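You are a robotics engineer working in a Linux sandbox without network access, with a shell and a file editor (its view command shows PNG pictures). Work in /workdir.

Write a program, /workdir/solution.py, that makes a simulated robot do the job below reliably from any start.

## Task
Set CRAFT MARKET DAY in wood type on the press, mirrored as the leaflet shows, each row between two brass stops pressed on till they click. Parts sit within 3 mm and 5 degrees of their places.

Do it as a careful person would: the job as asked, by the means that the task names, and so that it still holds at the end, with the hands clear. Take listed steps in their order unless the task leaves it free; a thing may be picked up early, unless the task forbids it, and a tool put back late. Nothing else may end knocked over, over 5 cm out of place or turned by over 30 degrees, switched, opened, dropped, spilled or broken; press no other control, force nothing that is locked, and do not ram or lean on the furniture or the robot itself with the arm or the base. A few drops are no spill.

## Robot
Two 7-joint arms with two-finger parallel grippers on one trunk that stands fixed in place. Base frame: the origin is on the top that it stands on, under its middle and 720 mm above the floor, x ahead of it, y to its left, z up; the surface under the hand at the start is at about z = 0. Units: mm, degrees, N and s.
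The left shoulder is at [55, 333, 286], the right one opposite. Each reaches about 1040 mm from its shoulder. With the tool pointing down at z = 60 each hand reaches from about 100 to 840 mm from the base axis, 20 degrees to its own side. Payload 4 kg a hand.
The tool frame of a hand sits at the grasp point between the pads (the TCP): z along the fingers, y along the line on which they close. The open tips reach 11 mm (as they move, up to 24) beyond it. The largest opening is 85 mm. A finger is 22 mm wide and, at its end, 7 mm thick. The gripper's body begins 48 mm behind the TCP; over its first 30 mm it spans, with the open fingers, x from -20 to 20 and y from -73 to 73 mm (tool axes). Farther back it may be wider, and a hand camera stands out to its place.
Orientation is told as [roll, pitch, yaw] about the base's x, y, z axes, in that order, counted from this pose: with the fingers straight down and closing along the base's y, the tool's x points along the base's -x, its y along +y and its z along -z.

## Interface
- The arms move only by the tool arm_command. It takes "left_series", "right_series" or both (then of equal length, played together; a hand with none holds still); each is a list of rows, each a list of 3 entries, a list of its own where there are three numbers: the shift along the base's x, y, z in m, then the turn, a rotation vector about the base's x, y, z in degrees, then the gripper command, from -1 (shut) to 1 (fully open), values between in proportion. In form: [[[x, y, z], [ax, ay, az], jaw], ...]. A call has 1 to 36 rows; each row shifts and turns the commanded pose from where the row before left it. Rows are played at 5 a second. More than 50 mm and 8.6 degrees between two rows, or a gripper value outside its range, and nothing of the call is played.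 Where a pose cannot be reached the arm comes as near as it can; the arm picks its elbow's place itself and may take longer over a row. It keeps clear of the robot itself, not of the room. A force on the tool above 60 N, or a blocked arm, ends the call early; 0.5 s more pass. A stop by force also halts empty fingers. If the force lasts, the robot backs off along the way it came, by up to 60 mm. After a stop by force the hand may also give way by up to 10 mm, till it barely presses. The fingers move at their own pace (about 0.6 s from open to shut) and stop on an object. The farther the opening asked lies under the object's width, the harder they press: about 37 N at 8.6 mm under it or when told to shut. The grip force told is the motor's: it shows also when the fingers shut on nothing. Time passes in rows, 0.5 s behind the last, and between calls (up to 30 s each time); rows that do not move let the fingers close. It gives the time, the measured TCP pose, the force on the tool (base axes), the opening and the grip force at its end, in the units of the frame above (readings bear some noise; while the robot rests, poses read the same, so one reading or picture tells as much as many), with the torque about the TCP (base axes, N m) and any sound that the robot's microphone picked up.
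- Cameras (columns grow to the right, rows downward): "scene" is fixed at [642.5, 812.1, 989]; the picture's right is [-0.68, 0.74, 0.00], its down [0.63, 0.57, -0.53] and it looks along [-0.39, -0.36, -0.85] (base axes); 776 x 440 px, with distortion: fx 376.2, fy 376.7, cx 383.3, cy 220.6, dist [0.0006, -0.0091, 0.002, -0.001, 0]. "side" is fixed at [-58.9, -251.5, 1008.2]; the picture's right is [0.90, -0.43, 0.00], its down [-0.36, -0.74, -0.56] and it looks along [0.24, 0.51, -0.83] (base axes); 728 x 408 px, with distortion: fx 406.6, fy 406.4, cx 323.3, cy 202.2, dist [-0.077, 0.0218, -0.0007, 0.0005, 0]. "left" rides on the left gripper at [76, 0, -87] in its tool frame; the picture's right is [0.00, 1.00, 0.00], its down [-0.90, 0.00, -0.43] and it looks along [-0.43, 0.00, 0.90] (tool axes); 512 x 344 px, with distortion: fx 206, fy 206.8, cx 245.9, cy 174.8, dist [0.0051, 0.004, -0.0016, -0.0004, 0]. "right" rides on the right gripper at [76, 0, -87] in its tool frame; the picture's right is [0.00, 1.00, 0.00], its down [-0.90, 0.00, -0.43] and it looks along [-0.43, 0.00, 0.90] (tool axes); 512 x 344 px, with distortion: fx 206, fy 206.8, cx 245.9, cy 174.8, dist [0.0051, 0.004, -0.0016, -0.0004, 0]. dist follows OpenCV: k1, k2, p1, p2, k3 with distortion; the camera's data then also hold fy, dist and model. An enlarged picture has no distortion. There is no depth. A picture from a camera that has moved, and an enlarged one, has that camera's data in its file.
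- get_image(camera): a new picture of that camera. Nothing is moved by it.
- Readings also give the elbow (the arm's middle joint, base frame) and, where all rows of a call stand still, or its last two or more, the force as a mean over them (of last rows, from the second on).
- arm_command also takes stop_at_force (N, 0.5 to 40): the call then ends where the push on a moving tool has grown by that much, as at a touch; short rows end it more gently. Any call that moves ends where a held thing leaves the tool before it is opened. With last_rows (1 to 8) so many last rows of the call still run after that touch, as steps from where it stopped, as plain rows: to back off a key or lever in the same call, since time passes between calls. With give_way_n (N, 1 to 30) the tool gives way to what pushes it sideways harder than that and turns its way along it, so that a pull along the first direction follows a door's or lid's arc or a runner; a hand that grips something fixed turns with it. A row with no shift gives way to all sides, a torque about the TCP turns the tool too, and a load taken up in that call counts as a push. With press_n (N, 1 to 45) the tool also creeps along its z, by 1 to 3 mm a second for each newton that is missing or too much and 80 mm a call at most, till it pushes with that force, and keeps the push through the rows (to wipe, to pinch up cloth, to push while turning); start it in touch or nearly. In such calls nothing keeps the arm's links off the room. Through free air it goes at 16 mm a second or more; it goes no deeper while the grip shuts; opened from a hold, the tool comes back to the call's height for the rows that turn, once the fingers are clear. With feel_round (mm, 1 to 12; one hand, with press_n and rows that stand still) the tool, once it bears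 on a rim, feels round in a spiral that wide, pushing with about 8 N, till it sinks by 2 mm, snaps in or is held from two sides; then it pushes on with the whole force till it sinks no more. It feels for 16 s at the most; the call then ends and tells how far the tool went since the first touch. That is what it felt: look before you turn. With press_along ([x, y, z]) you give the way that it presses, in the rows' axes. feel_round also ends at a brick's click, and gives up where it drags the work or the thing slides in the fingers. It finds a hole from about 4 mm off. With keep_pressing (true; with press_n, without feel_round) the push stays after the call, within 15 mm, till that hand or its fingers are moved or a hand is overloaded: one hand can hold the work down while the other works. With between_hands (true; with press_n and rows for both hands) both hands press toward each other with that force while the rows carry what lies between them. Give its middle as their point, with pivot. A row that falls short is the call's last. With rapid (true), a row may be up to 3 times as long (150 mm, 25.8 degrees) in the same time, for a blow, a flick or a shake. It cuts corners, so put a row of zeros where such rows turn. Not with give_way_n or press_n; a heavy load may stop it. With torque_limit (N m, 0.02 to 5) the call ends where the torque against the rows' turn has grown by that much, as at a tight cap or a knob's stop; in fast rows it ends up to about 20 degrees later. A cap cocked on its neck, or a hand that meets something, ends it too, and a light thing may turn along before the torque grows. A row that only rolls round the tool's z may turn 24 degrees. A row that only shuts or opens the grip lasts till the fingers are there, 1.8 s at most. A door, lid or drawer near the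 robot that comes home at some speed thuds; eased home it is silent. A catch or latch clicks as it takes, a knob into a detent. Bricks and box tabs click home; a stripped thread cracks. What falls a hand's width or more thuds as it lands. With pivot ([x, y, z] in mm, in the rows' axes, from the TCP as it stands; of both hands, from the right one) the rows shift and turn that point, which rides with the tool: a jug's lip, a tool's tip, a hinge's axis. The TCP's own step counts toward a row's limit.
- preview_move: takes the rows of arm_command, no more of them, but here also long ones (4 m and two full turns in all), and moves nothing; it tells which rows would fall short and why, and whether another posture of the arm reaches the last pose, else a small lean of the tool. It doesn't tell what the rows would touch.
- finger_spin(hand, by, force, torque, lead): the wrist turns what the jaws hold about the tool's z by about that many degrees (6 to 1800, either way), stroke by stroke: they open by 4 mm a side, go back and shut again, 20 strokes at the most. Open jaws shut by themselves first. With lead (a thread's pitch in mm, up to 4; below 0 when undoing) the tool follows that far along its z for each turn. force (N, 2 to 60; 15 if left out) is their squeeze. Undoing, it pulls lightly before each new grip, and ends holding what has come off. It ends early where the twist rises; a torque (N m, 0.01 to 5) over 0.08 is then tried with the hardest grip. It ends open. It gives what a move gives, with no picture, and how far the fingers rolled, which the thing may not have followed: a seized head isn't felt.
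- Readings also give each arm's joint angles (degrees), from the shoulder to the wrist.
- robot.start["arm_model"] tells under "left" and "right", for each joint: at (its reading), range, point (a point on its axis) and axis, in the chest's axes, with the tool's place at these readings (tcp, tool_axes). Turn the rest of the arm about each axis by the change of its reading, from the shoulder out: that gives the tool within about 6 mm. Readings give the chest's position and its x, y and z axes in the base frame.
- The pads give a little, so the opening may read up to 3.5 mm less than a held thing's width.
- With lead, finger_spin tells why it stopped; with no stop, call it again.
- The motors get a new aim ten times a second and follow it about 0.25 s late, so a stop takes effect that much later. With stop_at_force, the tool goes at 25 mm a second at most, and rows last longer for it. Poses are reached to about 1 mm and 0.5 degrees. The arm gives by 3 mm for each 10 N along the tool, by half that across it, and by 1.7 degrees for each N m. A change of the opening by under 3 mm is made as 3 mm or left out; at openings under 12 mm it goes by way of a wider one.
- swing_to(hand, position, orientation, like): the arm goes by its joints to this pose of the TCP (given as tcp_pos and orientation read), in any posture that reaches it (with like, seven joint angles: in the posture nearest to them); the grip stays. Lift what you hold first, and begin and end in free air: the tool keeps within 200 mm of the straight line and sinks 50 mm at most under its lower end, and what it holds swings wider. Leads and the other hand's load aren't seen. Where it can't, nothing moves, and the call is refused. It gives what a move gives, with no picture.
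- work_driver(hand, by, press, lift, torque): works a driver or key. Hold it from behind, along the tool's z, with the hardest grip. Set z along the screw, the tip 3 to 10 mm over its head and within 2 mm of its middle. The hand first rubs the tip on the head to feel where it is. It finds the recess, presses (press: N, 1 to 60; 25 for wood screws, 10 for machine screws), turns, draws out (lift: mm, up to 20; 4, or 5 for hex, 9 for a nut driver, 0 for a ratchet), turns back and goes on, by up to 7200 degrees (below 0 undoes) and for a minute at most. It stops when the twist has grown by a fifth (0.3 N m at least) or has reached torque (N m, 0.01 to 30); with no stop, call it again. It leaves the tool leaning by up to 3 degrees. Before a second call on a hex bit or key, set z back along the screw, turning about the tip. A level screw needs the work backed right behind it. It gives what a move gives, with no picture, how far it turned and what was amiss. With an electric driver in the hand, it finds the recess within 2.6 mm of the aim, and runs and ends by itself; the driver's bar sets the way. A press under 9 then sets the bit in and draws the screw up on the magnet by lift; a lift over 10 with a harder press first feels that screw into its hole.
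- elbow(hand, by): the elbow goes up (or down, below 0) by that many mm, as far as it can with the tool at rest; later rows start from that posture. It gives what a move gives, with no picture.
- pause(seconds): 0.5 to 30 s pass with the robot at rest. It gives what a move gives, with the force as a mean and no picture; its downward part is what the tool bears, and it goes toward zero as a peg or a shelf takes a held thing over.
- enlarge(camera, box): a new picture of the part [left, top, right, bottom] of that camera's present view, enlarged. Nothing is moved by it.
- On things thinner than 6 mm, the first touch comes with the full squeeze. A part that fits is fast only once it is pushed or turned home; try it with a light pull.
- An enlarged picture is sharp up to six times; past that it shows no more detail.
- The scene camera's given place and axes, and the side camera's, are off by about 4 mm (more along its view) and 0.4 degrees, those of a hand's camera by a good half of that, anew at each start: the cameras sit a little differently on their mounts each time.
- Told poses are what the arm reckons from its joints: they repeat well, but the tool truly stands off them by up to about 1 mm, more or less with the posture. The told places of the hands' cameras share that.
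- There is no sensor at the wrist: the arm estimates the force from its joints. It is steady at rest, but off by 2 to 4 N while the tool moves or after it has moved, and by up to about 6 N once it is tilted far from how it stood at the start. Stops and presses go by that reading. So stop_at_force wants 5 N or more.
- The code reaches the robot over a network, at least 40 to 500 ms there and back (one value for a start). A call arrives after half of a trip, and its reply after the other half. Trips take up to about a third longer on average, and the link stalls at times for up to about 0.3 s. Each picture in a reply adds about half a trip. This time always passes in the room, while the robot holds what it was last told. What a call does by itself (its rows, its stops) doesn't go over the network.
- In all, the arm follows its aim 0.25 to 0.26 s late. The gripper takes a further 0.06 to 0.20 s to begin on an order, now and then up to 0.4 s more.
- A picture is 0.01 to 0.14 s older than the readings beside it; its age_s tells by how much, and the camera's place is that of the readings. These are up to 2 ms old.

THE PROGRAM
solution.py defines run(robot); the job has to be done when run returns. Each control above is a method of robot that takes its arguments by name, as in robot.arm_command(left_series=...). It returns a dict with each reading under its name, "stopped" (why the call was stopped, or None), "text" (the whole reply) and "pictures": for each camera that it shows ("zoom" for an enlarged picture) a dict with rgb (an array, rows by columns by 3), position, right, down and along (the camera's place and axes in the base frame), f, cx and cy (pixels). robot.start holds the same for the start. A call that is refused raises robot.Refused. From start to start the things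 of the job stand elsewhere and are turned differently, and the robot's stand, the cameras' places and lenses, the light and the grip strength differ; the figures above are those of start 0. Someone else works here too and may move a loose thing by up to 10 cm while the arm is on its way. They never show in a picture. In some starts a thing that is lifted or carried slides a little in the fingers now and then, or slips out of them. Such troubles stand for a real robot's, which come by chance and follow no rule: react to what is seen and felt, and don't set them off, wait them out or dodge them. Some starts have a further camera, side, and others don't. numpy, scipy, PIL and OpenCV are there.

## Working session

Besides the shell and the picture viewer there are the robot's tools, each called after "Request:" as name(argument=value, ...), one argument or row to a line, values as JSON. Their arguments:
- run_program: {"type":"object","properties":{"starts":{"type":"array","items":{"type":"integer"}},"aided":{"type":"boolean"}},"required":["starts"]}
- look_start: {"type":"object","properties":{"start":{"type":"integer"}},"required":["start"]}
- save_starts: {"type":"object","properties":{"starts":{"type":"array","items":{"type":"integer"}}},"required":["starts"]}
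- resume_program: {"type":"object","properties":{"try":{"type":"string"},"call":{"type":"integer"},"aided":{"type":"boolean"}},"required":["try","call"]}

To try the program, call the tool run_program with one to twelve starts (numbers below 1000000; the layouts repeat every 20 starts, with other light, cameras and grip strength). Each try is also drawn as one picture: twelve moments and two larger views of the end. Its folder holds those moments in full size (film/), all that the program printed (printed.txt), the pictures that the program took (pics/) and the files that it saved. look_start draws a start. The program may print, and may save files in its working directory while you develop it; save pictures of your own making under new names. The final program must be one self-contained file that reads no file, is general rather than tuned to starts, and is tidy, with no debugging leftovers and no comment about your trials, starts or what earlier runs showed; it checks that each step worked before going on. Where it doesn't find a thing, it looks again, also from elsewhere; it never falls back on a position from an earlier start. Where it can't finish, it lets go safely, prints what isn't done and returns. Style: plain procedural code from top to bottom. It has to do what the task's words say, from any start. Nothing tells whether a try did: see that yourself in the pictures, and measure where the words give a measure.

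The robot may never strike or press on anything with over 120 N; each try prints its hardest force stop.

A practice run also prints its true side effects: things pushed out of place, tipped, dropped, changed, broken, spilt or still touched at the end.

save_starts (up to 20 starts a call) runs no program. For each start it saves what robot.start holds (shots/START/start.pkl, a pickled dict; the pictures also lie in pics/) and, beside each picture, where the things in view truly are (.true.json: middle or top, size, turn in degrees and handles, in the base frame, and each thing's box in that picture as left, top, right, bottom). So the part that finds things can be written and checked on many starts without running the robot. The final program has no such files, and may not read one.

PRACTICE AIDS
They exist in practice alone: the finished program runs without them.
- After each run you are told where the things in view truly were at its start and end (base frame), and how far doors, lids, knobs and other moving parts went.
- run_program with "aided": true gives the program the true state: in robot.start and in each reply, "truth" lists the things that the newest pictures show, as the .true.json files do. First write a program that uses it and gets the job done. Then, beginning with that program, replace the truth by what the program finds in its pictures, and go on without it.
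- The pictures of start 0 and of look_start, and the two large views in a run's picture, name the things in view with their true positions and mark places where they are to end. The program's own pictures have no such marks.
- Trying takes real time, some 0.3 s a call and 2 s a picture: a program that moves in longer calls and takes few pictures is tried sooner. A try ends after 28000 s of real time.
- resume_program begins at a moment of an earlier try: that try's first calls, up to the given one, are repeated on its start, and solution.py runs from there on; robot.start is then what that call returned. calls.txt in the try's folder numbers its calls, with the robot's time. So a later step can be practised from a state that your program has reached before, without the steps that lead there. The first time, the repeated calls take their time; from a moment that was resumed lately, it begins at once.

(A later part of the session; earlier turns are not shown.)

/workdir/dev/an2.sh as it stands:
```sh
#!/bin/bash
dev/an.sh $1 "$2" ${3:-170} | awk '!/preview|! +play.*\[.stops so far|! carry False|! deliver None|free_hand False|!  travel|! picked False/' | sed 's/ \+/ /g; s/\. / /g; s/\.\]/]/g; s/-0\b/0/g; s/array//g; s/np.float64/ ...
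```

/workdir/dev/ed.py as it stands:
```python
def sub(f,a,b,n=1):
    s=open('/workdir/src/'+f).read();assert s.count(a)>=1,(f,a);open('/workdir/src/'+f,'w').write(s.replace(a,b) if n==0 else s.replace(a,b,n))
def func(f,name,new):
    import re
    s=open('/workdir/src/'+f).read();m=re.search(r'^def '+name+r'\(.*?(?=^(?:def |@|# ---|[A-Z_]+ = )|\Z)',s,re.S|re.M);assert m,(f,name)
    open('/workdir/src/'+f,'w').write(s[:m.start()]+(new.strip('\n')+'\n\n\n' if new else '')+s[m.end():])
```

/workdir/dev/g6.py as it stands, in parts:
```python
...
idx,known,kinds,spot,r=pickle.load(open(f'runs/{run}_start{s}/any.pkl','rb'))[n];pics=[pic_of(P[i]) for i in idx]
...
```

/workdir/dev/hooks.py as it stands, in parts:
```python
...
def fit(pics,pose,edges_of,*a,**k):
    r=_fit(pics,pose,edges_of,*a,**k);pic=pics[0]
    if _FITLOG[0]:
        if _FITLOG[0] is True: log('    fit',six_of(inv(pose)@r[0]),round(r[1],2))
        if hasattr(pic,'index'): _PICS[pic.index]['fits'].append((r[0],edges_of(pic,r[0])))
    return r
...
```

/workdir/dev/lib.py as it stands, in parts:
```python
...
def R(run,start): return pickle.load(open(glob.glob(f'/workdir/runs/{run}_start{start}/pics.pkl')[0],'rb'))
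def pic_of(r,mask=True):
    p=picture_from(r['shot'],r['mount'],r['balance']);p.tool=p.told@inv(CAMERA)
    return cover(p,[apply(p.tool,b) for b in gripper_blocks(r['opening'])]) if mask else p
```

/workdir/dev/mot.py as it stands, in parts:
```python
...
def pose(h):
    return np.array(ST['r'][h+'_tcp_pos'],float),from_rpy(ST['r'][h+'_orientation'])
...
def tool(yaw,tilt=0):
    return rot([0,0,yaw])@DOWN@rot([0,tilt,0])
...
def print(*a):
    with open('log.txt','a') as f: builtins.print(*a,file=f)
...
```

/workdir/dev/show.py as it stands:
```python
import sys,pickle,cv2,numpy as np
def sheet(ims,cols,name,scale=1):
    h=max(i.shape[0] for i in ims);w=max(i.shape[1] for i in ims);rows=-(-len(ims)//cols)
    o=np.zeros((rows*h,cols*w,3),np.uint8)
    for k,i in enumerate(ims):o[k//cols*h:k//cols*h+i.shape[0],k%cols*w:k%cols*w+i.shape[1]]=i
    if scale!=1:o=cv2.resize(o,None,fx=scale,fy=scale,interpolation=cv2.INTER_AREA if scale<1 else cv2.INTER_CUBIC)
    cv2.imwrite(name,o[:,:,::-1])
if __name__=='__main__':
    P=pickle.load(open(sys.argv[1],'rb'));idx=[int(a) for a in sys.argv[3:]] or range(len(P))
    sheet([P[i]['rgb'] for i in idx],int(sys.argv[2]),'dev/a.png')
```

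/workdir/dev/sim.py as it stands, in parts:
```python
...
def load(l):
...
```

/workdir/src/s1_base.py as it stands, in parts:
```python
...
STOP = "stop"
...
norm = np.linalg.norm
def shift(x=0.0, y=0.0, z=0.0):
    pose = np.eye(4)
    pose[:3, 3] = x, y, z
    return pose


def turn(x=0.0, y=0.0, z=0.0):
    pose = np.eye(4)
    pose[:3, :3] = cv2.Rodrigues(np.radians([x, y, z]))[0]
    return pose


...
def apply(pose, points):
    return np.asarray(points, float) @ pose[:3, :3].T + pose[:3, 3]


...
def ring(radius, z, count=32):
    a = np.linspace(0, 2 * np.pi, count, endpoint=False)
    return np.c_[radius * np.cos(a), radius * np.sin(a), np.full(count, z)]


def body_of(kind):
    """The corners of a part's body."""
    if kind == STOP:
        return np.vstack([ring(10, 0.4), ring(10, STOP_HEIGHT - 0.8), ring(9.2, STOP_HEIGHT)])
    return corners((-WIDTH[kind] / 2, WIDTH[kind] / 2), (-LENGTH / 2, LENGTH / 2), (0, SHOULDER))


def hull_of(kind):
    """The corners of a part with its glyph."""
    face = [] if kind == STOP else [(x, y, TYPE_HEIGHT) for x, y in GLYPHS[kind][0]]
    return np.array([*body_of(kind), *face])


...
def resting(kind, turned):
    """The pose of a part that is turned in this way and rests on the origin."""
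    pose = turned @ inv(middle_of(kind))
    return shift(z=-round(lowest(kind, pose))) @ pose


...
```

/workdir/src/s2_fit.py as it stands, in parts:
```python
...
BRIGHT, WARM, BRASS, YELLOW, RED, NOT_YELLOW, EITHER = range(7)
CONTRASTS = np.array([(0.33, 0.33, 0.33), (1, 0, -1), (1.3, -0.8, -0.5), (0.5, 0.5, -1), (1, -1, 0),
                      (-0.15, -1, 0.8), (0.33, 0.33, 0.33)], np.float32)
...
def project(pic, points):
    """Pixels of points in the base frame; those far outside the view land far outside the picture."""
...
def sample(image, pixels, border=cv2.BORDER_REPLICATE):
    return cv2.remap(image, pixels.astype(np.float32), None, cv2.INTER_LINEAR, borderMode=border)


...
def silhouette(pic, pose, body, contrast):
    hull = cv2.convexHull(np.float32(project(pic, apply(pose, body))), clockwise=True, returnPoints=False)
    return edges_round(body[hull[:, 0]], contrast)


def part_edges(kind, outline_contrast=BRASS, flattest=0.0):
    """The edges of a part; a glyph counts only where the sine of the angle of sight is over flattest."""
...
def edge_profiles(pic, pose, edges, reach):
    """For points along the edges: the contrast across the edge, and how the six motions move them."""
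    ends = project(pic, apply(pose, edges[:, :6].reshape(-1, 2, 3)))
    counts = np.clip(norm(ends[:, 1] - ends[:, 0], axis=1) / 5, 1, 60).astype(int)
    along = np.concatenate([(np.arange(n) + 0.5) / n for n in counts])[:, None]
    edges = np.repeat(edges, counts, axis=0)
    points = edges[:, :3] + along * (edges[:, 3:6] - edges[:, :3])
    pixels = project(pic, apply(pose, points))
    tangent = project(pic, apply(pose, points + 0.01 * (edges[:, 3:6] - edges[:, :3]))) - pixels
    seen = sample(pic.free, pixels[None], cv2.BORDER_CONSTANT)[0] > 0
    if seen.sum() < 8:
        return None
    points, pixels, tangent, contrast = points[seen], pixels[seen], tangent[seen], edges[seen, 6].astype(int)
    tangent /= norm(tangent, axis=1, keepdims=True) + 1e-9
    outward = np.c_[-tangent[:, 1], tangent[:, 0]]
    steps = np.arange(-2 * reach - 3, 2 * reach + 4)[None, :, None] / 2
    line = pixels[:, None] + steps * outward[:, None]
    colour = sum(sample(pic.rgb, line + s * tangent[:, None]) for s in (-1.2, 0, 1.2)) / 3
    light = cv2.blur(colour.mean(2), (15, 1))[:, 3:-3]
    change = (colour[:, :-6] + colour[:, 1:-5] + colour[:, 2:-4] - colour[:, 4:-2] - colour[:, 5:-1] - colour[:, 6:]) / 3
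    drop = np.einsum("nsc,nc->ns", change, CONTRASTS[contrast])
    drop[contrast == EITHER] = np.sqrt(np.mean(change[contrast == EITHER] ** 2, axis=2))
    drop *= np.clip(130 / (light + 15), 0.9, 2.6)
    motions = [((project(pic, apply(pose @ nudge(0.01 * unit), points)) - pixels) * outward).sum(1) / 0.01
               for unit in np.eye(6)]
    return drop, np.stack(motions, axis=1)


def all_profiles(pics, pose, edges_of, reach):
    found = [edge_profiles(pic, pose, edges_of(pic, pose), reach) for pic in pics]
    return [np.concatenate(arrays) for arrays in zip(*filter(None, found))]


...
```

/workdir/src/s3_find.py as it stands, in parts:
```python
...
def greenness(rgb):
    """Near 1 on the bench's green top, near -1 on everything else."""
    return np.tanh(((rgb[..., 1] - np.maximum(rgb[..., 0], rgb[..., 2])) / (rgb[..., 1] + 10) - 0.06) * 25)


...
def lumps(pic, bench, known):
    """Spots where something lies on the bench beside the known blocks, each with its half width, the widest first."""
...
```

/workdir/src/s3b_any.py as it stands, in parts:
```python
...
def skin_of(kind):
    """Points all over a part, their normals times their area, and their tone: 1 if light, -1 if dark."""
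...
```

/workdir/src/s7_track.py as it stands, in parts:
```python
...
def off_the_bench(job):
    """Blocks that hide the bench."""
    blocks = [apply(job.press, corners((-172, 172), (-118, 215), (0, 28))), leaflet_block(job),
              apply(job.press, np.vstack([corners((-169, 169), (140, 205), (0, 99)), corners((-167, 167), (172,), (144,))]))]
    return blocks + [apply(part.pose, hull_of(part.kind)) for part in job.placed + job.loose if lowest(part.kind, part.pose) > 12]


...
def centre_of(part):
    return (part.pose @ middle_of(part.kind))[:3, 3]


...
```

```bash
cd /workdir && cat dev/an.sh; dev/an2.sh 023 1 150 | head -150
```

```text
#!/bin/bash
# anomalies with their step
for d in runs/$1_start${2:-*}; do echo "== $d"; awk '/STEP/{s=$0;sub(/.*STEP the /,"",s);next} /\] !|\] END/{l=$0;sub(/ +[0-9]+ p/," p",l); if(s!=p){print "  # " s;p=s}; print substr(l,1,'${3:-150}')}' $d/log.txt; done
== runs/023_start1
 # right stop of CRAFT
[127.9 p12] !DROP stop [144 33 107 0 18 0]
 # right stop of MARKET
[281.6 p30] !DROP stop [157 -25 114 0 24 0]
[335.2 p35] !match_any ['stop', 'stop'] [65 30 22] [32, 33, 34] ('stop', ([269.3, 236.2, 27.1]), 177, 0.75)
[384.7 p39] !match_any ['stop'] [87 -22 22] [36, 37, 38] ('stop', ([217.5, 212.4, 29.3]), 90, 0.8)
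[384.7 p39] !stray stop [80 -22 29 -126 10 -126] lean 90 low 19.4
[384.7 p39] !plan relay stop left 7.2 20 [22 0 22 0 55 0] [102 -26 51 -180 -35 -6] [240 -18 25 90 55 0]
[411.4 p40] !stray stop [63 29 34 52 -169 -2] lean 177 low 19.6
[411.4 p40] !plan relay stop left 11.77 20 [15 0 -15 180 35 180] [50 35 49 -25 -32 -1] [259 29 28 -30 55 0]
[444.3 p41] !stray stop [246 36 10 -24 -88 -24] lean 90 low 0.0
[444.3 p41] !plan relay stop left 7.04 20 [-17 0 24 0 -45 0] [225 49 27 150 45 0] [257 120 27 180 -45 0]
[459.5 p42] !stray stop [249 36 10 -26 -91 -25] lean 93 low -1.1
[459.5 p42] !plan relay stop left 8.04 20 [-20 0 5 180 -85 180] [244 39 30 148 -2 0] [242 119 33 150 -5 0]
[478.4 p43] !stray stop [246 116 10 -110 30 110] lean 90 low 0.0
[478.4 p43] !plan relay stop left 8.01 20 [-20 0 7 0 -90 0] [240 120 30 150 0 0] [240 40 33 150 0 0]
[495.3 p44] !stray stop [246 36 10 -110 30 110] lean 90 low 0.0
[495.3 p44] !plan relay stop left 8.04 20 [-20 0 5 180 -85 180] [242 39 30 150 -5 0] [242 119 33 150 -5 0]
 # right stop of DAY
[548.8 p49] ! doubt stop
[575.2 p53] !match_any ['stop'] [241 38 22] [50, 51, 52] ('stop', ([278.1, 58.1, 9.9]), 90, 0.74)
[575.2 p53] !stray stop [235 42 10 19 89 -29] lean 90 low 0.1
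[575.2 p53] !plan relay stop left 6.86 20 [22 0 22 0 55 0] [255 33 31 145 -34 8] [269 139 25 120 55 0]
[597.7 p55] ! doubt stop
[624.9 p57] ! doubt stop
[660.2 p61] !match_any ['stop'] [241 40 22] [58, 59, 60] ('stop', ([277.6, 58.2, 9.2]), 90, 0.7)
[660.2 p61] !stray stop [247 35 9 -25 -87 -21] lean 90 low 0.9
[660.2 p61] !plan relay stop left 7.79 20 [-19 0 26 0 -45 0] [225 48 28 154 45 4] [259 120 29 180 -45 0]
[675.4 p62] !stray stop [248 35 9 -27 -90 -21] lean 94 low -1.9
[675.4 p62] !plan relay stop left 8.35 20 [-20 0 5 180 -85 180] [243 39 29 150 -1 3] [242 119 33 150 -5 0]
[696.8 p64] ! doubt stop
[730.6 p68] !match_any ['stop'] [241 40 22] [65, 66, 67] ('stop', ([277.9, 58.1, 9.4]), 90, 0.67)
[730.6 p68] !stray stop [247 35 9 -28 -86 -18] lean 90 low 0.6
[730.6 p68] !plan relay stop right 7.94 20 [22 0 22 0 55 0] [226 43 31 -35 -34 11] [259 131 25 30 55 0]
[761.7 p70] ! play right [175 -4 108 -16 -20 0] [0.5, 0.3, 0.9] 28.5 ['heard: thud']
[764.1 p70] !DROP stop [175 -4 108 -16 -20 0]
[828.8 p74] ! seat_stop False
[829.8 p76] ! slid [0.14 0.54 0 0.5 0.13 0.02] in hand [-4.78 0.2 -1.56 0.18 1.19 0.18]
[853.7 p76] ! seat_stop False
[854.6 p78] ! slid [0.73 1 0 0.62 0.33 0.24] in hand [-5.34 0.12 -1.56 0.24 1.35 0.18]
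[878.5 p78] ! seat_stop False
[879.6 p80] ! slid [0.72 0.9 0 0.56 0.04 0.24] in hand [-12.59 0.36 -1.47 0.28 19.46 0.21]
[879.6 p80] ! free_hand True [66 -68 82 -14 -1 1]
[899.9 p81] ! doubt stop
[944.2 p85] !match_any ['stop'] [166 -204 22] [82, 83, 84] ('stop', ([38.3, 133.2, 9 ]), 91, 0.73)
[944.2 p85] !stray stop [174 -202 9 115 -26 -112] lean 91 low -1.1
[944.2 p85] !plan relay stop right 8.52 20 [20 0 7 0 90 0] [166 -203 29 0 -1 5] [160 -280 33 0 0 0]
[969.3 p87] ! doubt stop
[1004.6 p89] ! doubt stop
[1040.2 p91] ! doubt stop
[1084.2 p95] !match_any ['stop'] [166 -198 22] [92, 93, 94] ('stop', ([38.3, 133.9, 10.2]), 91, 0.82)
[1084.2 p95] !stray stop [159 -202 10 -9 90 -8] lean 91 low 0.1
[1084.2 p95] !plan relay stop right 8.1 20 [-20 0 7 0 -90 0] [166 -203 30 1 1 4] [160 -280 33 0 0 0]
[1113.8 p97] ! doubt stop
[1156.8 p101] !match_any ['stop'] [166 -198 22] [98, 99, 100] ('stop', ([38.4, 133.9, 10 ]), 88, 0.8)
[1156.8 p101] !stray stop [173 -202 10 119 -11 -124] lean 88 low 0.2
[1156.8 p101] !plan relay stop right 8.15 20 [20 0 7 0 90 0] [167 -203 30 0 2 4] [160 -280 33 0 0 0]
[1190.1 p102] !stray stop [167 -280 10 0 -90 0] lean 90 low 0.0
[1190.1 p102] !plan relay stop right 7.99 20 [20 0 7 0 90 0] [160 -280 30 0 0 0] [160 -200 33 0 0 0]
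[1200.8 p104] ! doubt stop
[1250.3 p106] ! doubt stop
[1316.9 p110] !match_any ['stop'] [162 -274 22] [107, 108, 109] ('stop', ([-39.2, 137.3, 8.9]), 89, 0.88)
[1316.9 p110] !stray stop [170 -279 9 -119 -17 120] lean 89 low -1.2
[1316.9 p110] !plan relay stop right 7.99 20 [20 0 7 0 90 0] [163 -279 29 1 1 0] [160 -200 33 0 0 0]
[1346.6 p112] ! doubt stop
[1417.1 p116] !match_any ['stop'] [164 -276 22] [113, 114, 115] ('stop', ([-39.2, 137.3, 9.3]), 89, 0.82)
[1417.1 p116] !stray stop [170 -279 9 122 -6 -124] lean 89 low 0.8
[1417.1 p116] !plan relay stop right 8.51 20 [22 0 7 0 90 0] [163 -276 31 1 1 -7] [160 -200 35 0 0 0]
[1451.4 p117] !stray stop [167 -200 10 0 -90 0] lean 90 low 0.0
[1451.4 p117] !plan relay stop right 8.06 20 [20 0 7 0 90 0] [160 -200 30 0 0 0] [120 -280 33 0 0 0]
[1460.3 p118] END
```

```bash
cd /workdir && cat dev/crop.py; grep -n "p4[5-9]\]\|p5[3-7]\]" runs/023_start1/log.txt | cut -c1-190 | head -60
```

```text
exec(open('/workdir/dev/lib.py').read())
# usage: crop.py run "[(start,i,(x,y,z) base or None),...]" cols half_mm
run=sys.argv[1];ims=[];cache={};half=float(sys.argv[4]) if len(sys.argv)>4 else 30
for s,i,p in eval(sys.argv[2]):
    P=cache.setdefault(s,None) or R(run,s);cache[s]=P
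    r=P[i];pic=pic_of(r)
    p=apply(pic.tool,(0,0,15)) if p is None else apply(r['press'],p)
    c=project(pic,np.array(p,float));k=125/(half*pic.focal[0]/norm(pic.pose[:3,3]-p))
    M=np.array([[k,0,125-k*c[0]],[0,k,125-k*c[1]]]);im=cv2.warpAffine(pic.rgb,M,(250,250),flags=cv2.INTER_CUBIC).clip(0,255).astype(np.uint8)
    cv2.putText(im,f'{s}/{i}',(5,20),0,.6,(255,255,0),2);ims.append(im)
sheet(ims,int(sys.argv[3]),'/workdir/dev/a.png')
170:[ 498.1  399 p45] ! picked False 27.5 [0. 0. 0. 0. 0. 0.]
171:[ 498.1  399 p45] STEP the right stop of MARKET
172:[ 498.1  401 p45]  plan stop right 0.38 20 [ 0.  0. 27.  0.  0.  0.] [241. -39.  27.  30.   0.   0.] [117.   0.  52.  -0.   0.   0.]
173:[ 505.5  406 p45]     elbow {'hand': 'left', 'by': 57.66550448336227} [210.0, 260.1, 672.9] [152.1, 320.1, 695.8] None
174:[ 509.3  407 p45]    travel left [-361.   94.  310.  -40.    0.    0.] True [-12.  23.  57.  86. -19.  81.  20.] 
175:[ 513.9  411 p45]     elbow {'hand': 'right', 'by': 59.75757521225364} [263.0, -194.1, 627.9] [187.9, -171.0, 653.0] None
176:[ 516.5  411 p45]    travel right [241. -39.  88.  30.   0.   0.] True [ 56.  33. -19. 110.  16.  40.  34.] 
177:[ 520.1  415 p46]     play right {'stop_at_force': 8} [-0.54 -0.65 -1.6 ] [-1.1, -0.3, 1.4] 28.2 []
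178:[ 522.8  418 p46]   picked True 19.5 [ 0.03  0.04 -0.07  0.09 -0.08  0.11]
179:[ 525.0  420 p46]    travel right [117.   0.  88.  -0.   0.   0.] True [ 65.  45. -10.  83.   9.  53.  12.] 0
180:[ 525.0  422 p48]     held [ 0.05 -0.38  0.7  -0.33 -0.36  0.  ] 1.0
181:[ 525.0  422 p48]     fit [ 0.2   0.58 -0.53  0.44 -0.29 -0.1 ] 0.85
182:[ 525.0  422 p48]     fit [ 0.08 -0.2   0.47 -0.02 -0.04  0.09] 0.86
183:[ 525.0  422 p48]   sight [-0.83  0.4   0.    0.42 -0.19  0.04] in hand [ 0.15 -0.18 -0.76  0.43 -0.43  0.11]
184:[ 528.1  425 p48]     play right {'stop_at_force': 8} [ 2.71 -0.54 10.81] [-0.2, -0.3, 0.6] 19.5 []
185:[ 532.2  430 p48]     play right {'press_n': 9} [0.11 0.15 0.81] [-1.5, -2.9, 8.6] 19.5 []
186:[ 537.1  435 p48]    travel right [116.   0.  70.   0.   0.   0.] True [ 65.  46. -10.  84.  10.  51.  12.] 
187:[ 539.8  438 p48]     play right {'press_n': 25} [-0.59  0.35 11.91] [-2.0, -8.4, 24.6] 0.0 ['heard: snap']
188:[ 540.9  439 p48] STEP the right stop of DAY
189:[ 540.9  440 p48]  plan stop right 0.43 20 [ 0.  0. 27.  0.  0.  0.] [ 240.   39.   27. -161.    0.    0.] [ 68. -72.  52. -15.   0.   0.]
190:[ 548.8  444 p48]    travel right [ 240.   39.   88. -161.    0.    0.] True [  83.   37.   33.  106.  -28.   45. -106.] 
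191:[ 548.8  446 p49] ! doubt stop
192:[ 553.7  448 p49]    travel right [ 843.  195.  310. -120.    0.    0.] True [  2.  20.  46.  87. -14.  79.  15.] 
193:[ 559.2  453 p49]     elbow {'hand': 'left', 'by': 85.85213167468453} [-64.0, 100.1, 615.9] [43.0, 150.0, 665.9] None
194:[ 561.5  453 p49]    travel left [284.  -5. 171. -45.  20.   0.] True [  97.   25.   30.  109.    7.   58. -119.] 
202:[ 575.2  466 p53]  scan [241.  38.  22.] True ['stop'] 17 [[243.0, 44.0], [243.0, 38.0], [241.0, 38.0], [241.0, 38.0], [241.0, 110.0], [240.0, 120.0], [144.0, -298.0], [-42.0, 263.0], [3
203:[ 575.2  467 p53] !match_any ['stop'] [241.  38.  22.] [50, 51, 52] ('stop', array([278.1,  58.1,   9.9]), 90, 0.74)
204:[ 575.2  467 p53] ! picked False 28.2 [0. 0. 0. 0. 0. 0.]
205:[ 575.2  467 p53] STEP the right stop of DAY
206:[ 575.2  468 p53] !stray stop [235.  42.  10.  19.  89. -29.] lean 90 low -0.1
207:[ 575.2  468 p53] !plan relay stop left 6.86 20 [22.  0. 22.  0. 55.  0.] [255.  33.  31. 145. -34.   8.] [269. 139.  25. 120.  55.  -0.]
208:[ 581.9  472 p53]    travel left [255.  33.  92. 145. -34.   8.] True [ 89.  45.  26. 101.   7.  63.  53.] 
209:[ 581.9  474 p54] ! picked False 27.5 [-0.  0.  0.  0.  0.  0.]
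210:[ 581.9  474 p54] STEP the right stop of DAY
211:[ 581.9  474 p54]  plan stop right 0.11 20 [ 0.  0. 27.  0.  0.  0.] [239.  40.  29. -42.   0.  -0.] [ 68. -72.  52. -15.   0.   0.]
212:[ 590.9  481 p54]     elbow {'hand': 'left', 'by': 68.61123716378927} [272.1, 355.1, 649.1] [193.0, 387.1, 681.1] None
213:[ 592.9  481 p54]    travel left [-361.   94.  310.  -40.    0.    0.] True [-20.  20.  42.  86. -13.  79.  14.] 
214:[ 597.7  484 p54]    travel right [239.  40.  88. -42.   0.  -0.] True [ 65.  35.   6. 104.  -5.  42.  -8.] 
215:[ 597.7  486 p55] ! doubt stop
216:[ 602.6  488 p55]    travel right [ 843.  195.  310. -120.    0.    0.] True [  0.  20.  44.  87. -14.  79.  14.] 
217:[ 607.7  493 p55]     elbow {'hand': 'left', 'by': 65.07408931148439} [-32.0, 118.0, 636.9] [55.9, 154.2, 668.0] None
218:[ 609.7  493 p55]    travel left [283.  -4. 171. -45.  20.   0.] True [  93.   24.   25.  109.   10.   58. -121.] 
219:[ 609.7  494 p56]  scan [239.  40.  20.] True [] 18 [[241.0, 110.0], [240.0, 120.0], [144.0, -298.0], [-42.0, 263.0], [304.0, -189.0], [157.0, -25.0], [-205.0, 403.0], [144.0, 33.0], [-2
220:[ 609.7  494 p56] ! picked False 28.2 [0. 0. 0. 0. 0. 0.]
221:[ 609.7  494 p56] STEP the right stop of DAY
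222:[ 609.7  496 p56]  plan stop right 0.53 20 [ 0.  0. 27.  0.  0.  0.] [240.  38.  27.  75.  -0.  -0.] [ 68. -72.  52. -15.   0.   0.]
223:[ 618.1  500 p56]    travel left [-361.   94.  310.  -40.    0.    0.] True [-18.  20.  46.  87. -15.  79.  15.] 
224:[ 624.9  504 p56]    travel right [240.  38.  88.  75.  -0.  -0.] True [ 51.  36. -15. 104.  14.  42.  91.] 
225:[ 624.9  506 p57] ! doubt stop
226:[ 632.4  510 p57]    travel right [ 843.  195.  310. -120.    0.    0.] True [ -2.  19.  40.  86. -12.  79.  12.] 
227:[ 637.5  514 p57]    travel left [ 236.   32.  184. -120.    0.    0.] True [ 54.  14.   3. 116.  -1.  50. -20.] 
```

```bash
cd /workdir && python3 dev/crop.py 023 "[(1,43,(246,40,10)),(1,48,(241,40,10)),(1,50,(241,40,10)),(1,51,(241,40,10)),(1,52,(241,40,10)),(1,54,(241,40,10)),(1,56,(241,40,10)),(1,63,(241,40,10)),(1,80,(166,-202,10)),(1,86,(166,-202,10)),(1,88,(166,-202,10)),(1,96,(166,-202,10))]" 4 30
```

```text
(no output)
```

View /workdir/dev/a.png

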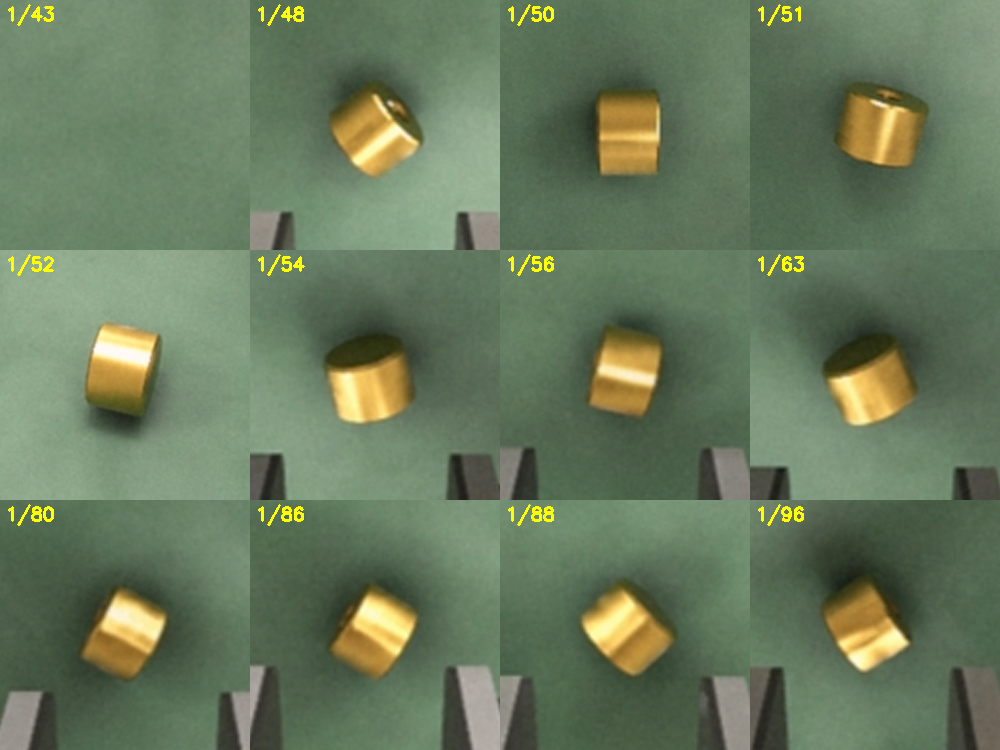

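```bash
cd /workdir && dev/an2.sh 023 4 150 | head -90
```

```text
== runs/023_start4
 # right stop of CRAFT
[116.0 p12] ! play right [204 6 102 45 -17 0] [0.9, 0.6, 0.9] 0.0 ['stopped in row 3 (right hand): the held thing left the tool; the com
[119.4 p12] !DROP stop [204 6 102 45 -17 0]
[133.1 p13] !stray stop [243 -43 14 0 180 0] lean 180 low 0.2
[133.1 p13] !plan relay stop right 12.0 20 [15 0 -15 180 35 180] [228 -43 29 0 -35 0] [171 -181 28 60 55 0]
[166.2 p14] !stray stop [164 -194 10 47 -81 47] lean 90 low 0.0
[166.2 p14] !plan relay stop right 8.06 20 [-20 0 7 0 -90 0] [160 -200 30 -120 0 0] [160 -280 33 -120 0 0.
 # right stop of MARKET
[223.1 p19] ! doubt stop
[262.7 p23] !match_any ['stop'] [162 -202 22] [20, 21, 22] ('stop', ([90.4, 186.8, 9 ]), 92, 0.71)
[262.7 p23] !stray stop [158 -206 9 -56 76 39] lean 92 low -1.2
[262.7 p23] !plan relay stop left 7.31 20 [22 0 22 0 55 0] [170 -186 30 -116 -37 -5] [240 -302 25 -90 55 0]
[271.1 p24] !stray stop [165 -194 10 40 -86 56] lean 90 low 0.2
[271.1 p24] !plan relay stop right 8.43 20 [-20 0 7 0 -90 0] [163 -201 30 -119 0 -4] [160 -280 33 -120 0 0.
[296.1 p26] ! doubt stop
[337.4 p30] !match_any ['stop'] [162 -202 22] [27, 28, 29] ('stop', ([90.3, 186.7, 8.9]), 92, 0.71)
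[337.4 p30] !stray stop [158 -206 9 -35 92 63] lean 92 low -1.3
[337.4 p30] !plan relay stop left 7.82 20 [22 0 22 0 55 0] [171 -187 30 -114 -37 -6] [240 -302 25 -90 55 0]
[365.7 p32] ! doubt stop
[409.2 p36] !match_any ['stop'] [162 -202 22] [33, 34, 35] ('stop', ([90.4, 186.6, 9.5]), 92, 0.69)
[409.2 p36] !stray stop [159 -206 10 -49 82 48] lean 92 low 0.7
[409.2 p36] !plan relay stop right 6.25 20 [-19 0 26 0 -45 0] [171 -183 27 63 47 1] [191 -264 29 -60 -45 0.
[470.6 p38] ! doubt stop
 # right stop of DAY
[538.7 p43] !DROP stop [166 -5 105 -30 -15 0]
 # C of CRAFT
[620.3 p48] !DROP C [-65 -9 103 0 41 0]
[644.0 p53] !match_any ['C'] [-111 -33 22] [50, 51, 52] ('C', ([255.9, 454.6, 31.8]), 1, 0.84)
[644.0 p53] !stray C [-106 -33 21 1 0 18] lean 1 low 20.3
[644.0 p53] !plan relay C left 2.51 31 [0 3 27 -90 -10 0] [-107 -31 48 -73 -9 1] [-241 2 30 -60 -10 0]
 # A of CRAFT
[762.6 p64] !DROP A [-23 69 98 -180 29 0]
[790.2 p71] !match_any ['A'] [-248 333 22] [68, 69, 70] None
[865.5 p82] ! seat_letter False
[869.4 p84] ! seat_letter False
[873.4 p86] ! seat_letter False
[877.4 p88] ! seat_letter False
[878.3 p88] ! free_hand True [-12 72 88 0 -9 0]
[912.7 p92] ! seat_letter False
[916.5 p94] ! seat_letter False
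[920.0 p96] ! seat_letter False
[923.7 p98] ! seat_letter False
[924.6 p98] ! free_hand True [-10 72 88 180 10 -1]
[963.3 p102] ! seat_letter False
[966.9 p104] ! seat_letter False
[970.5 p106] ! seat_letter False
[974.1 p108] ! seat_letter False
[974.9 p108] ! free_hand True [-6 71 87 0 18 0]
[1025.4 p112] ! seat_letter False
[1028.9 p114] ! seat_letter False
[1032.3 p116] ! seat_letter False
[1035.8 p118] ! seat_letter False
[1036.7 p118] ! free_hand True [-7 72 88 0 20 1]
[1068.6 p122] ! seat_letter False
[1072.2 p124] ! seat_letter False
[1075.7 p126] ! seat_letter False
[1079.3 p128] ! seat_letter False
[1080.1 p128] ! free_hand True [-4 71 88 180 -20 0]
[1084.3 p128] ! play left [285 41 88 180 -20 0] [0.4, 0.9, 0.2] 32.0 ['stopped in row 12 (left hand): the held thing left the tool; the c
[1085.2 p128] ! lay_down False
[1114.8 p133] !match_any ['A', 'A'] [275 46 22] [130, 131, 132] ('A', ([339 , 77.5, 19.5]), 89, 0.63)
[1163.7 p140] !match_any ['A'] [5 68 22] [137, 138, 139] ('A', ([341.5, 359.1, 33.4]), 8, 0.72)
[1163.7 p140] !stray A [-10 53 22 8 -1 -2] lean 8 low 18.7
[1163.7 p140] !plan relay A right 3.58 50.8 [3 0 28 0 10 0] [-7 50 50 -1 9 8] [163 -199 31 30 10 0]
[1202.8 p141] !stray A [280 41 19 -32 -85 -34] lean 89 low 0.6
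[1202.8 p141] !plan relay A right 8.18 50.8 [14 0 11 0 90 0] [272 48 33 -42 1 1] [360 40 37 -30 0 0]
[1222.1 p142] !stray A [370 34 20 -24 -88 -24] lean 90 low 0.0
[1222.1 p142] !plan relay A left 4.29 50.8 [11 0 24 180 -40 0] [349 46 30 150 50 0] [285 31 27 120 -40 0]
[1240.6 p143] ! doubt A
[1270.0 p147] !match_any ['A'] [355 31 22] [144, 145, 146] None
[1307.5 p155] !match_any ['A'] [-260 339 22] [152, 153, 154] None
 # F of CRAFT
[1362.0 p161] !stray stop [200 -280 14 0 180 0] lean 180 low 0.5
[1362.0 p161] !plan relay stop right 11.9 20 [15 0 -15 180 35 180] [196 -265 29 -75 -35 0] [171 -181 28 60 55 0
[1393.1 p162] !stray stop [164 -194 10 47 -81 47] lean 90 low 0.0
[1393.1 p162] !plan relay stop right 8.04 20 [-20 0 7 0 -90 0] [160 -200 30 -120 0 0] [240 -160 33 -120 0 0
[1434.0 p164] !DROP F [76 38 102 180 -19 0]
[1471.1 p169] !match_any ['F', 'A'] [83 -26 22] [166, 167, 168] ('F', ([267.4, 273.1, 34.2]), 122, 0.63)
[1471.1 p169] !stray F [83 -16 40 135 50 -75] lean 122 low 18.1
[1471.1 p169] !plan relay F right 8.61 50.8 [-12 0 4 0 60 180] [76 -23 48 40 -2 1] [243 6 27 60 30 0]
[1508.5 p170] !stray F [246 10 12 91 52 -91] lean 90 low 0.0
[1508.5 p170] !plan relay F right 8.09 50.8 [-14 0 11 180 90 0] [240 0 26 60 0 0] [320 40 29 60 0 0]
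[1522.6 p171] ! lay_down False
[1522.6 p171] ! free_hand True [320 40 87 60 0 1]
[1528.2 p171] ! lay_down False
[1536.3 p171] !stray F [246 10 12 91 52 -91] lean 90 low 0.0
[1536.3 p171] !plan relay F right 8.09 50.8 [-14 0 11 0 -90 0] [240 0 26 -120 0 0] [320 40 29 -120 0 0.
[1556.6 p172] ! lay_down False
[1556.6 p172] ! free_hand True [320 40 88 -120 0 0]
```

```bash
cd /workdir && cp -r src src_023 && cat dev/g4.py dev/g5.py dev/g6.py dev/hole.py | head -120; python3 - <<'E'
exec(open('/workdir/dev/lib.py').read())
P=R('023',1);r=P[48];print(r['shot']['rgb'].shape,r['shot']['f'],r.keys());r=P[50];print(r['shot']['rgb'].shape,r['shot']['f']);r=P[8];print(r['shot']['rgb'].shape,r['shot']['f'])
E
```

```text
exec(open('/workdir/dev/lib.py').read())
import multiprocessing as mp
def work(s):
    P=R('018',s);J=pickle.load(open(f'runs/018_start{s}/job.pkl','rb'));n=hit=wrong=st=0;out=[]
    T=json.load(open(sorted(glob.glob(f'shots/{s%20}/pics/*scene.true.json'))[0]))
    for i in list(range(6,11))+([93,96,100,102,107] if s==48 else []):
        r=P[i];pic=pic_of(r);job=Record(press=J['press'],leaflet=J['leaflet'],placed=[],loose=[])
        parts=find_parts(pic,job.press,off_the_bench(job))
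        if i>50: out.append((i,[(p.kind,round(p.share,2)) for p in parts]));continue
        for p in parts:
            ok=any(t.kind==p.kind and apart(t.pose,p.pose)<5 for t in J['loose']);hit+=ok;st+=p.kind==STOP
            if not ok: out.append((i,p.kind,p.pose[:2,3].round(),round(p.share,2)))
    return s,hit,st,out
for r in mp.Pool(2).map(work,(41,42,43,44,45,47,48,49,52,53)): print(r)
import os;os.environ['OMP_NUM_THREADS']='1'
exec(open('/workdir/dev/lib.py').read())
import multiprocessing as mp
cv2.setNumThreads(1)
def work(f):
    run,s=f.split('/')[1].split('_start');P=R(run,s);out=[]
    for n,(idx,known,kinds,spot,r) in enumerate(pickle.load(open(f,'rb'))):
        t=time.time();p=match_anyhow([pic_of(P[i]) for i in idx],known,kinds,spot)
        if r or p or len(sys.argv)>2: out.append(' '.join(map(str,(run,s,n,idx,kinds,r and (r.kind,centre_of(r).round(1),round(lean_of(r.pose)),round(r.share,2)),'->',p and (p.kind,centre_of(p).round(1),round(lean_of(p.pose)),round(p.share,2))))))
    return out
for o in mp.Pool(2).imap(work,sorted(glob.glob(f'runs/{sys.argv[1]}*/any.pkl'))): print('\n'.join(o))
exec(open('/workdir/dev/lib.py').read())
# usage: g6.py run start n   -> shows the candidates of match_anyhow
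run,s,n=sys.argv[1],sys.argv[2],int(sys.argv[3]);P=R(run,s)
idx,known,kinds,spot,r=pickle.load(open(f'runs/{run}_start{s}/any.pkl','rb'))[n];pics=[pic_of(P[i]) for i in idx]
_f=fit;F=[]
def fit(pics,pose,e,*a):
    r=_f(pics,pose,e,*a);F.append((pose,r,e));return r
_l=likeliest
def likeliest(v,k,*a):
    r=_l(v,k,*a);print(k,round(r[1]),(r[0]@middle_of(k))[:3,3].round(),round(lean_of(r[0])));return r
p=match_anyhow(pics,known,kinds,spot);print(p and (p.kind,p.share),spot);ims=[]
def crop(pic,items,half=50,size=240):
    q=apply(F[0][0],(0,0,10));c=project(pic,q);k=size/2/(half*pic.focal[0]/norm(pic.pose[:3,3]-q));M=np.array([[k,0,size/2-k*c[0]],[0,k,size/2-k*c[1]]])
    z=Record(**vars(pic));z.rgb=cv2.warpAffine(pic.rgb,M,(size,size),flags=cv2.INTER_CUBIC);z.focal=pic.focal*k;z.centre=pic.centre*k+M[:,2];return draw(z,items,mask=False)
for pic in pics:
  for a,b in zip(F[::2],F[1::2]):
    im=crop(pic,[(a[0],a[2](pic,a[0]),(0,0,255)),(b[1][0],b[2](pic,b[1][0]),(255,0,0))]);cv2.putText(im,f'{b[1][1]:.2f}',(5,20),0,.6,(255,255,0),2);ims.append(im)
sheet(ims,len(F)//2,'/workdir/dev/a.png')
exec(open('/workdir/dev/lib.py').read())
def hole_rim(pic,pose,z=STOP_HEIGHT):
    radii=np.arange(2,8.1,.5)
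    colour=sample(pic.rgb,project(pic,apply(pose,np.array([ring(r,z,24) for r in radii]))))
    change=norm(colour[2:]-colour[:-2],axis=2)/(norm(colour[2:]+colour[:-2],axis=2)/2+40)
    inner,outer=change[:6].max(0),change[7:].max(0)
    return np.percentile(inner,35),np.percentile(outer,35)
out=[]
for run,s in [('022',57),('022',58),('022',50),('022',51),('022',54),('022',55),('022',59),('018',41),('018',42),('018',44),('018',48),('018',53)]:
    P=R(run,s);row=[]
    for i,r in enumerate(P[:130]):
        pic=pic_of(r)
        c=[p for k,p in r['loose'] if k=='stop' and lean_of(p)<5 and norm(p[:3,3]-pic.pose[:3,3])<380]
        c=[fit([pic],p,part_edges(STOP),(4,4,1,.3,.3,.01),[(0,3,1),(1,3,1)]) for p in c if share_in_sight(pic,Record(kind=STOP,pose=p))>.95]
        c=[(p,'b') for p,sh in c if sh>.6]
        if r['opening']<22 and r['fits'] and len(r['fits'][0][1])<120 and norm(r['fits'][0][0][:3,3]-pic.tool[:3,3])<40: c.append((r['fits'][0][0],'h'))
        for p,t in c:
            a,b=hole_rim(pic,p);res=norm(p[:3,3]-pic.pose[:3,3])/pic.focal[0]
            out.append((run,s,i,t,a,b,res,p))
pickle.dump(out,open('/workdir/dev/hole.pkl','wb'))
(346, 512, 3) 311.0 dict_keys(['shot', 'hand', 'mount', 'balance', 'opening', 'press', 'truth', 'leaflet', 'placed', 'loose', 'fits'])
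(346, 512, 3) 453.5
(346, 512, 3) 270.1
```

```bash
cd /workdir && cat > /tmp/e1.py <<'E'
import sys;sys.path.insert(0,'/workdir/dev')
from ed import *
sub('s2_fit.py','''CONTRASTS = np.array([(0.33, 0.33, 0.33), (1, 0, -1), (1.3, -0.8, -0.5), (0.5, 0.5, -1), (1, -1, 0),''',
'''CONTRASTS = np.array([(0.33, 0.33, 0.33), (1, 0, -1), (0.7, 0.1, -0.8), (0.5, 0.5, -1), (1, -1, 0),''')
sub('s2_fit.py','''    light = cv2.blur(colour.mean(2), (15, 1))[:, 3:-3]
''','''    # Brass mirrors light and dark things, so only its hue counts.
    colour[contrast == BRASS] *= 130 / (colour[contrast == BRASS].mean(2, keepdims=True) + 15)
    light = cv2.blur(colour.mean(2), (15, 1))[:, 3:-3]
''')
E
python3 /tmp/e1.py
cat > dev/k1.py <<'E'
# stop candidates on the bench in all pictures of some runs
import os;os.environ['OMP_NUM_THREADS']='1'
exec(open('/workdir/dev/lib.py').read())
import multiprocessing as mp
cv2.setNumThreads(1)
def work(a):
    run,s=a;P=R(run,s);out=[]
    for i,r in enumerate(P):
        if i<6 or r['leaflet'] is None: continue
        pic=pic_of(r);job=Record(press=r['press'],leaflet=r['leaflet'],placed=[Record(kind=k,pose=p) for k,p in r['placed']],loose=[])
        known=off_the_bench(job)+[apply(p,hull_of(k)) for k,p in r['loose'] if k!=STOP]
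        for spot,size in lumps(pic,job.press,known):
            if size>13: continue
            px=project(pic,apply(spot,ring(4,10)))[None];c=sample(pic.rgb,px).reshape(-1,3).mean(0)
            if ((c[0]+c[1])/2-c[2])/(c.mean()+15)<0.45: continue
            if np.mean(greenness(sample(pic.rgb,project(pic,apply(spot,ring(30,10)))[None]))>0)<0.5: continue
            if sample(pic.free,project(pic,apply(spot,ring(16,10)))[None],cv2.BORDER_CONSTANT).mean()<0.95: continue
            if norm(spot[:3,3]-pic.tool[:3,3])<45: continue
            out.append((run,s,i,spot))
    return out
S=sum(mp.Pool(2).map(work,[('023',0),('023',1),('023',4),('023',6),('022',57),('022',58),('022',50),('022',55),('018',48),('018',42),('018',53)]),[])
pickle.dump(S,open('/workdir/dev/stops.pkl','wb'));print(len(S),collections.Counter((a,b) for a,b,_,_ in S))
E
time python3 dev/k1.py
```

```text
502 Counter({('023', 1): 67, ('018', 42): 64, ('023', 6): 63, ('022', 58): 58, ('023', 4): 52, ('022', 57): 42, ('022', 55): 41, ('023', 0): 36, ('018', 48): 34, ('018', 53): 28, ('022', 50): 17})
real	0m26.948s
user	0m42.011s
sys	0m7.006s
```

```bash
cd /workdir && cat > dev/k2.py <<'E'
import os;os.environ['OMP_NUM_THREADS']='1'
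exec(open('/workdir/dev/lib.py').read())
import multiprocessing as mp
cv2.setNumThreads(1)
def sil(pic,pose): return silhouette(pic,pose,body_of(STOP),BRASS)
def strength(pic,pose,edges):
    f=all_profiles([pic],pose,edges,1)
    return float(np.tanh(np.maximum(f[0][:,2],0)/40).mean()) if f else 0
def hyps(pic,spot,edges):
    up,sh=fit([pic],spot,edges,(4,4,1,.3,.3,.01),[(0,8,1),(1,8,1)])
    eye=pic.pose[:3,3];mid=apply(up,(0,0,7));c=eye+(mid-eye)*(eye[2]-10)/(eye[2]-mid[2])
    ly=[fit([pic],shift(c[0],c[1])@turn(z=y)@resting(STOP,turn(y=90)),edges,(1,4,4,15,.3,.01)) for y in range(0,180,30)]
    ly=[(strength(pic,p,edges),s,p) for p,s in ly];b=max(ly,key=lambda t:t[0])
    return (strength(pic,up,edges),sh,up),b
C={}
def work(a):
    run,s,i,spot=a
    if (run,s) not in C: C.clear();C[run,s]=R(run,s)
    pic=pic_of(C[run,s][i]);t=time.time()
    u,l=hyps(pic,spot,part_edges(STOP));dt=time.time()-t
    u2,l2=hyps(pic,spot,sil)
    p=centre_of(Record(kind=STOP,pose=u[2]));res=pic.focal[0]/norm(pic.pose[:3,3]-p)
    c=project(pic,p);k=50/(18*res);M=np.array([[k,0,50-k*c[0]],[0,k,50-k*c[1]]])
    im=cv2.warpAffine(pic.rgb,M,(100,100),flags=cv2.INTER_CUBIC).clip(0,255).astype(np.uint8)
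    return dict(key=(run,s,i),u=u,l=l,u2=u2,l2=l2,res=res,im=im,dt=dt,spot=spot)
if __name__=='__main__':
    O=mp.Pool(2).map(work,pickle.load(open('dev/stops.pkl','rb')),chunksize=20);pickle.dump(O,open('dev/stops2.pkl','wb'));print(np.mean([o['dt'] for o in O]))
E
time python3 dev/k2.py
cat > dev/k3.py <<'E'
exec(open('/workdir/dev/lib.py').read())
O=pickle.load(open('dev/stops2.pkl','rb'))
O.sort(key=lambda o:o['u'][0]-o['l'][0]);a,b=int(sys.argv[1]),int(sys.argv[2]);st=int(sys.argv[3]) if len(sys.argv)>3 else 1;ims=[]
print(np.histogram([o['u'][0]-o['l'][0] for o in O],np.arange(-.5,.55,.05)))
for n,o in list(enumerate(O))[a:b:st]:
    im=o['im'].copy();cv2.putText(im,f"{n} r{o['res']:.1f}",(2,11),0,.38,(255,255,0),1);cv2.putText(im,f"{o['u'][0]:.2f} {o['l'][0]:.2f}",(2,84),0,.38,(255,255,255),1);cv2.putText(im,f"{o['u2'][0]:.2f} {o['l2'][0]:.2f}",(2,97),0,.38,(0,255,255),1);ims.append(im)
sheet(ims,12,'/workdir/dev/a.png')
E
python3 dev/k3.py 60 252 2
```

```text
0.08383774757385254
(array([ 0,  0,  0,  0,  3, 32, 19, 28, 11, 29, 48, 99, 71, 62, 55, 36,  8,  1,  0,  0]), array([-0.5 , -0.45, -0.4 , -0.35, -0.3 , -0.25, -0.2 , -0.15, -0.1 , -0.05, -0.  ,  0.05,  0.1 ,  0.15,  0.2 ,  0.25,  0.3 ,  0.35,  0.4 ,  0.45,  0.5 ]))
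real	0m40.676s
user	1m15.650s
sys	0m0.900s
```

View /workdir/dev/a.png

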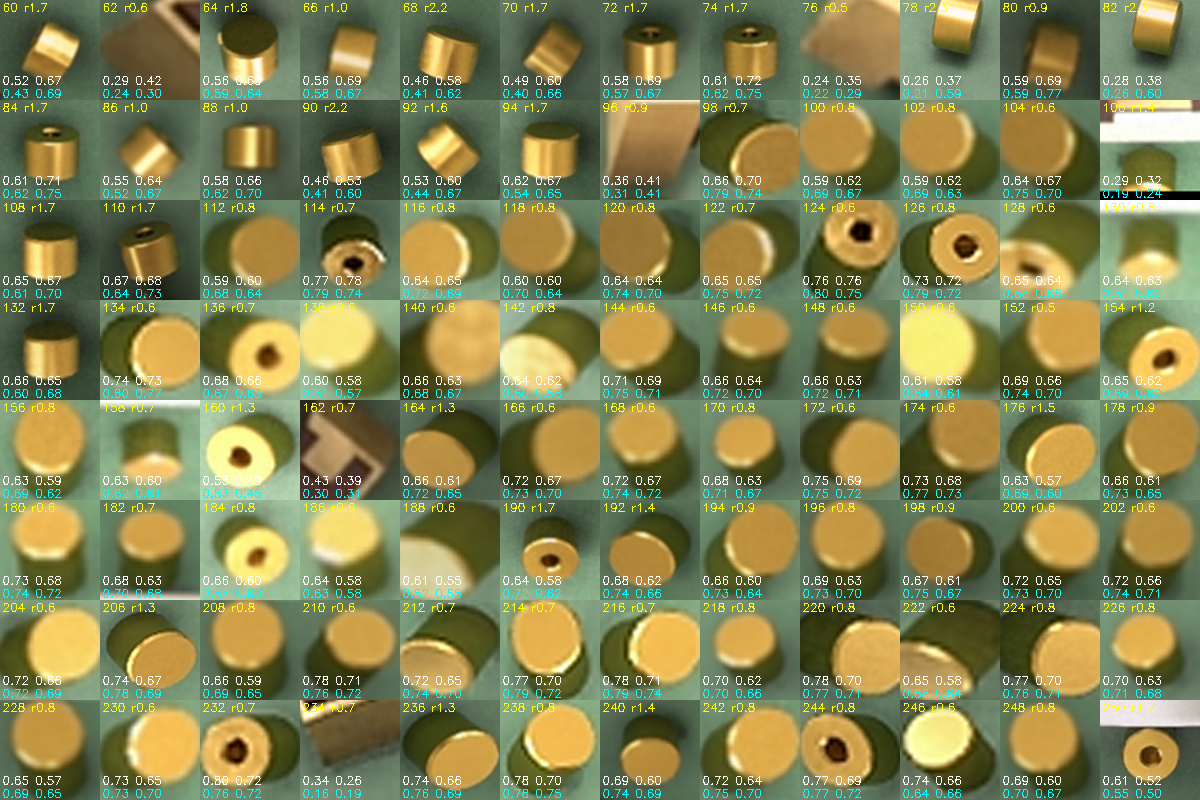

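```bash
cd /workdir && cat > dev/k4.py <<'E'
exec(open('/workdir/dev/lib.py').read())
def sheen(pic,pose):
    points,normals,_=skin_of(STOP)
    points,normals=apply(pose,points),normals@pose[:3,:3].T
    rays=points-pic.pose[:3,3];rays/=norm(rays,axis=1,keepdims=True)
    area=-(rays*normals).sum(1)
    upward=rays[:,2]+2*area*normals[:,2]/(normals**2).sum(1)
    px=project(pic,points)[None];rgb=sample(pic.rgb,px)[0]
    w=np.maximum(area,0)*sample(pic.free,px,cv2.BORDER_CONSTANT)[0]
    return float(w@(np.tanh(4*upward)*np.tanh((rgb[:,0]-.75*rgb[:,1]-32)/12))/(w.sum()+1e-6))
O=pickle.load(open('dev/stops2.pkl','rb'));C={}
for o in O:
    run,s,i=o['key']
    if (run,s) not in C: C.clear();C[run,s]=R(run,s)
    pic=pic_of(C[run,s][i]);o['su'],o['sl']=sheen(pic,o['u2'][2]),sheen(pic,o['l2'][2])
pickle.dump(O,open('dev/stops2.pkl','wb'))
import matplotlib;matplotlib.use('Agg');import matplotlib.pyplot as plt
f,a=plt.subplots(1,3,figsize=(15,5))
d=np.array([(o['u2'][0]-o['l2'][0],o['su']-o['sl'],o['su'],o['u2'][0],o['u2'][1],o['res']) for o in O])
a[0].scatter(d[:,0],d[:,1],c=d[:,5],s=8);a[1].scatter(d[:,3],d[:,2],c=d[:,0]+.3*d[:,1]>0,s=8,cmap='coolwarm');a[2].scatter(d[:,4],d[:,2],c=d[:,0]+.3*d[:,1]>0,s=8,cmap='coolwarm');plt.savefig('dev/a.png',dpi=70)
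E
python3 dev/k4.py
```

```text
Traceback (most recent call last):
  File "/workdir/dev/k4.py", line 17, in <module>
    import matplotlib;matplotlib.use('Agg');import matplotlib.pyplot as plt
    ^^^^^^^^^^^^^^^^^
ModuleNotFoundError: No module named 'matplotlib'
```

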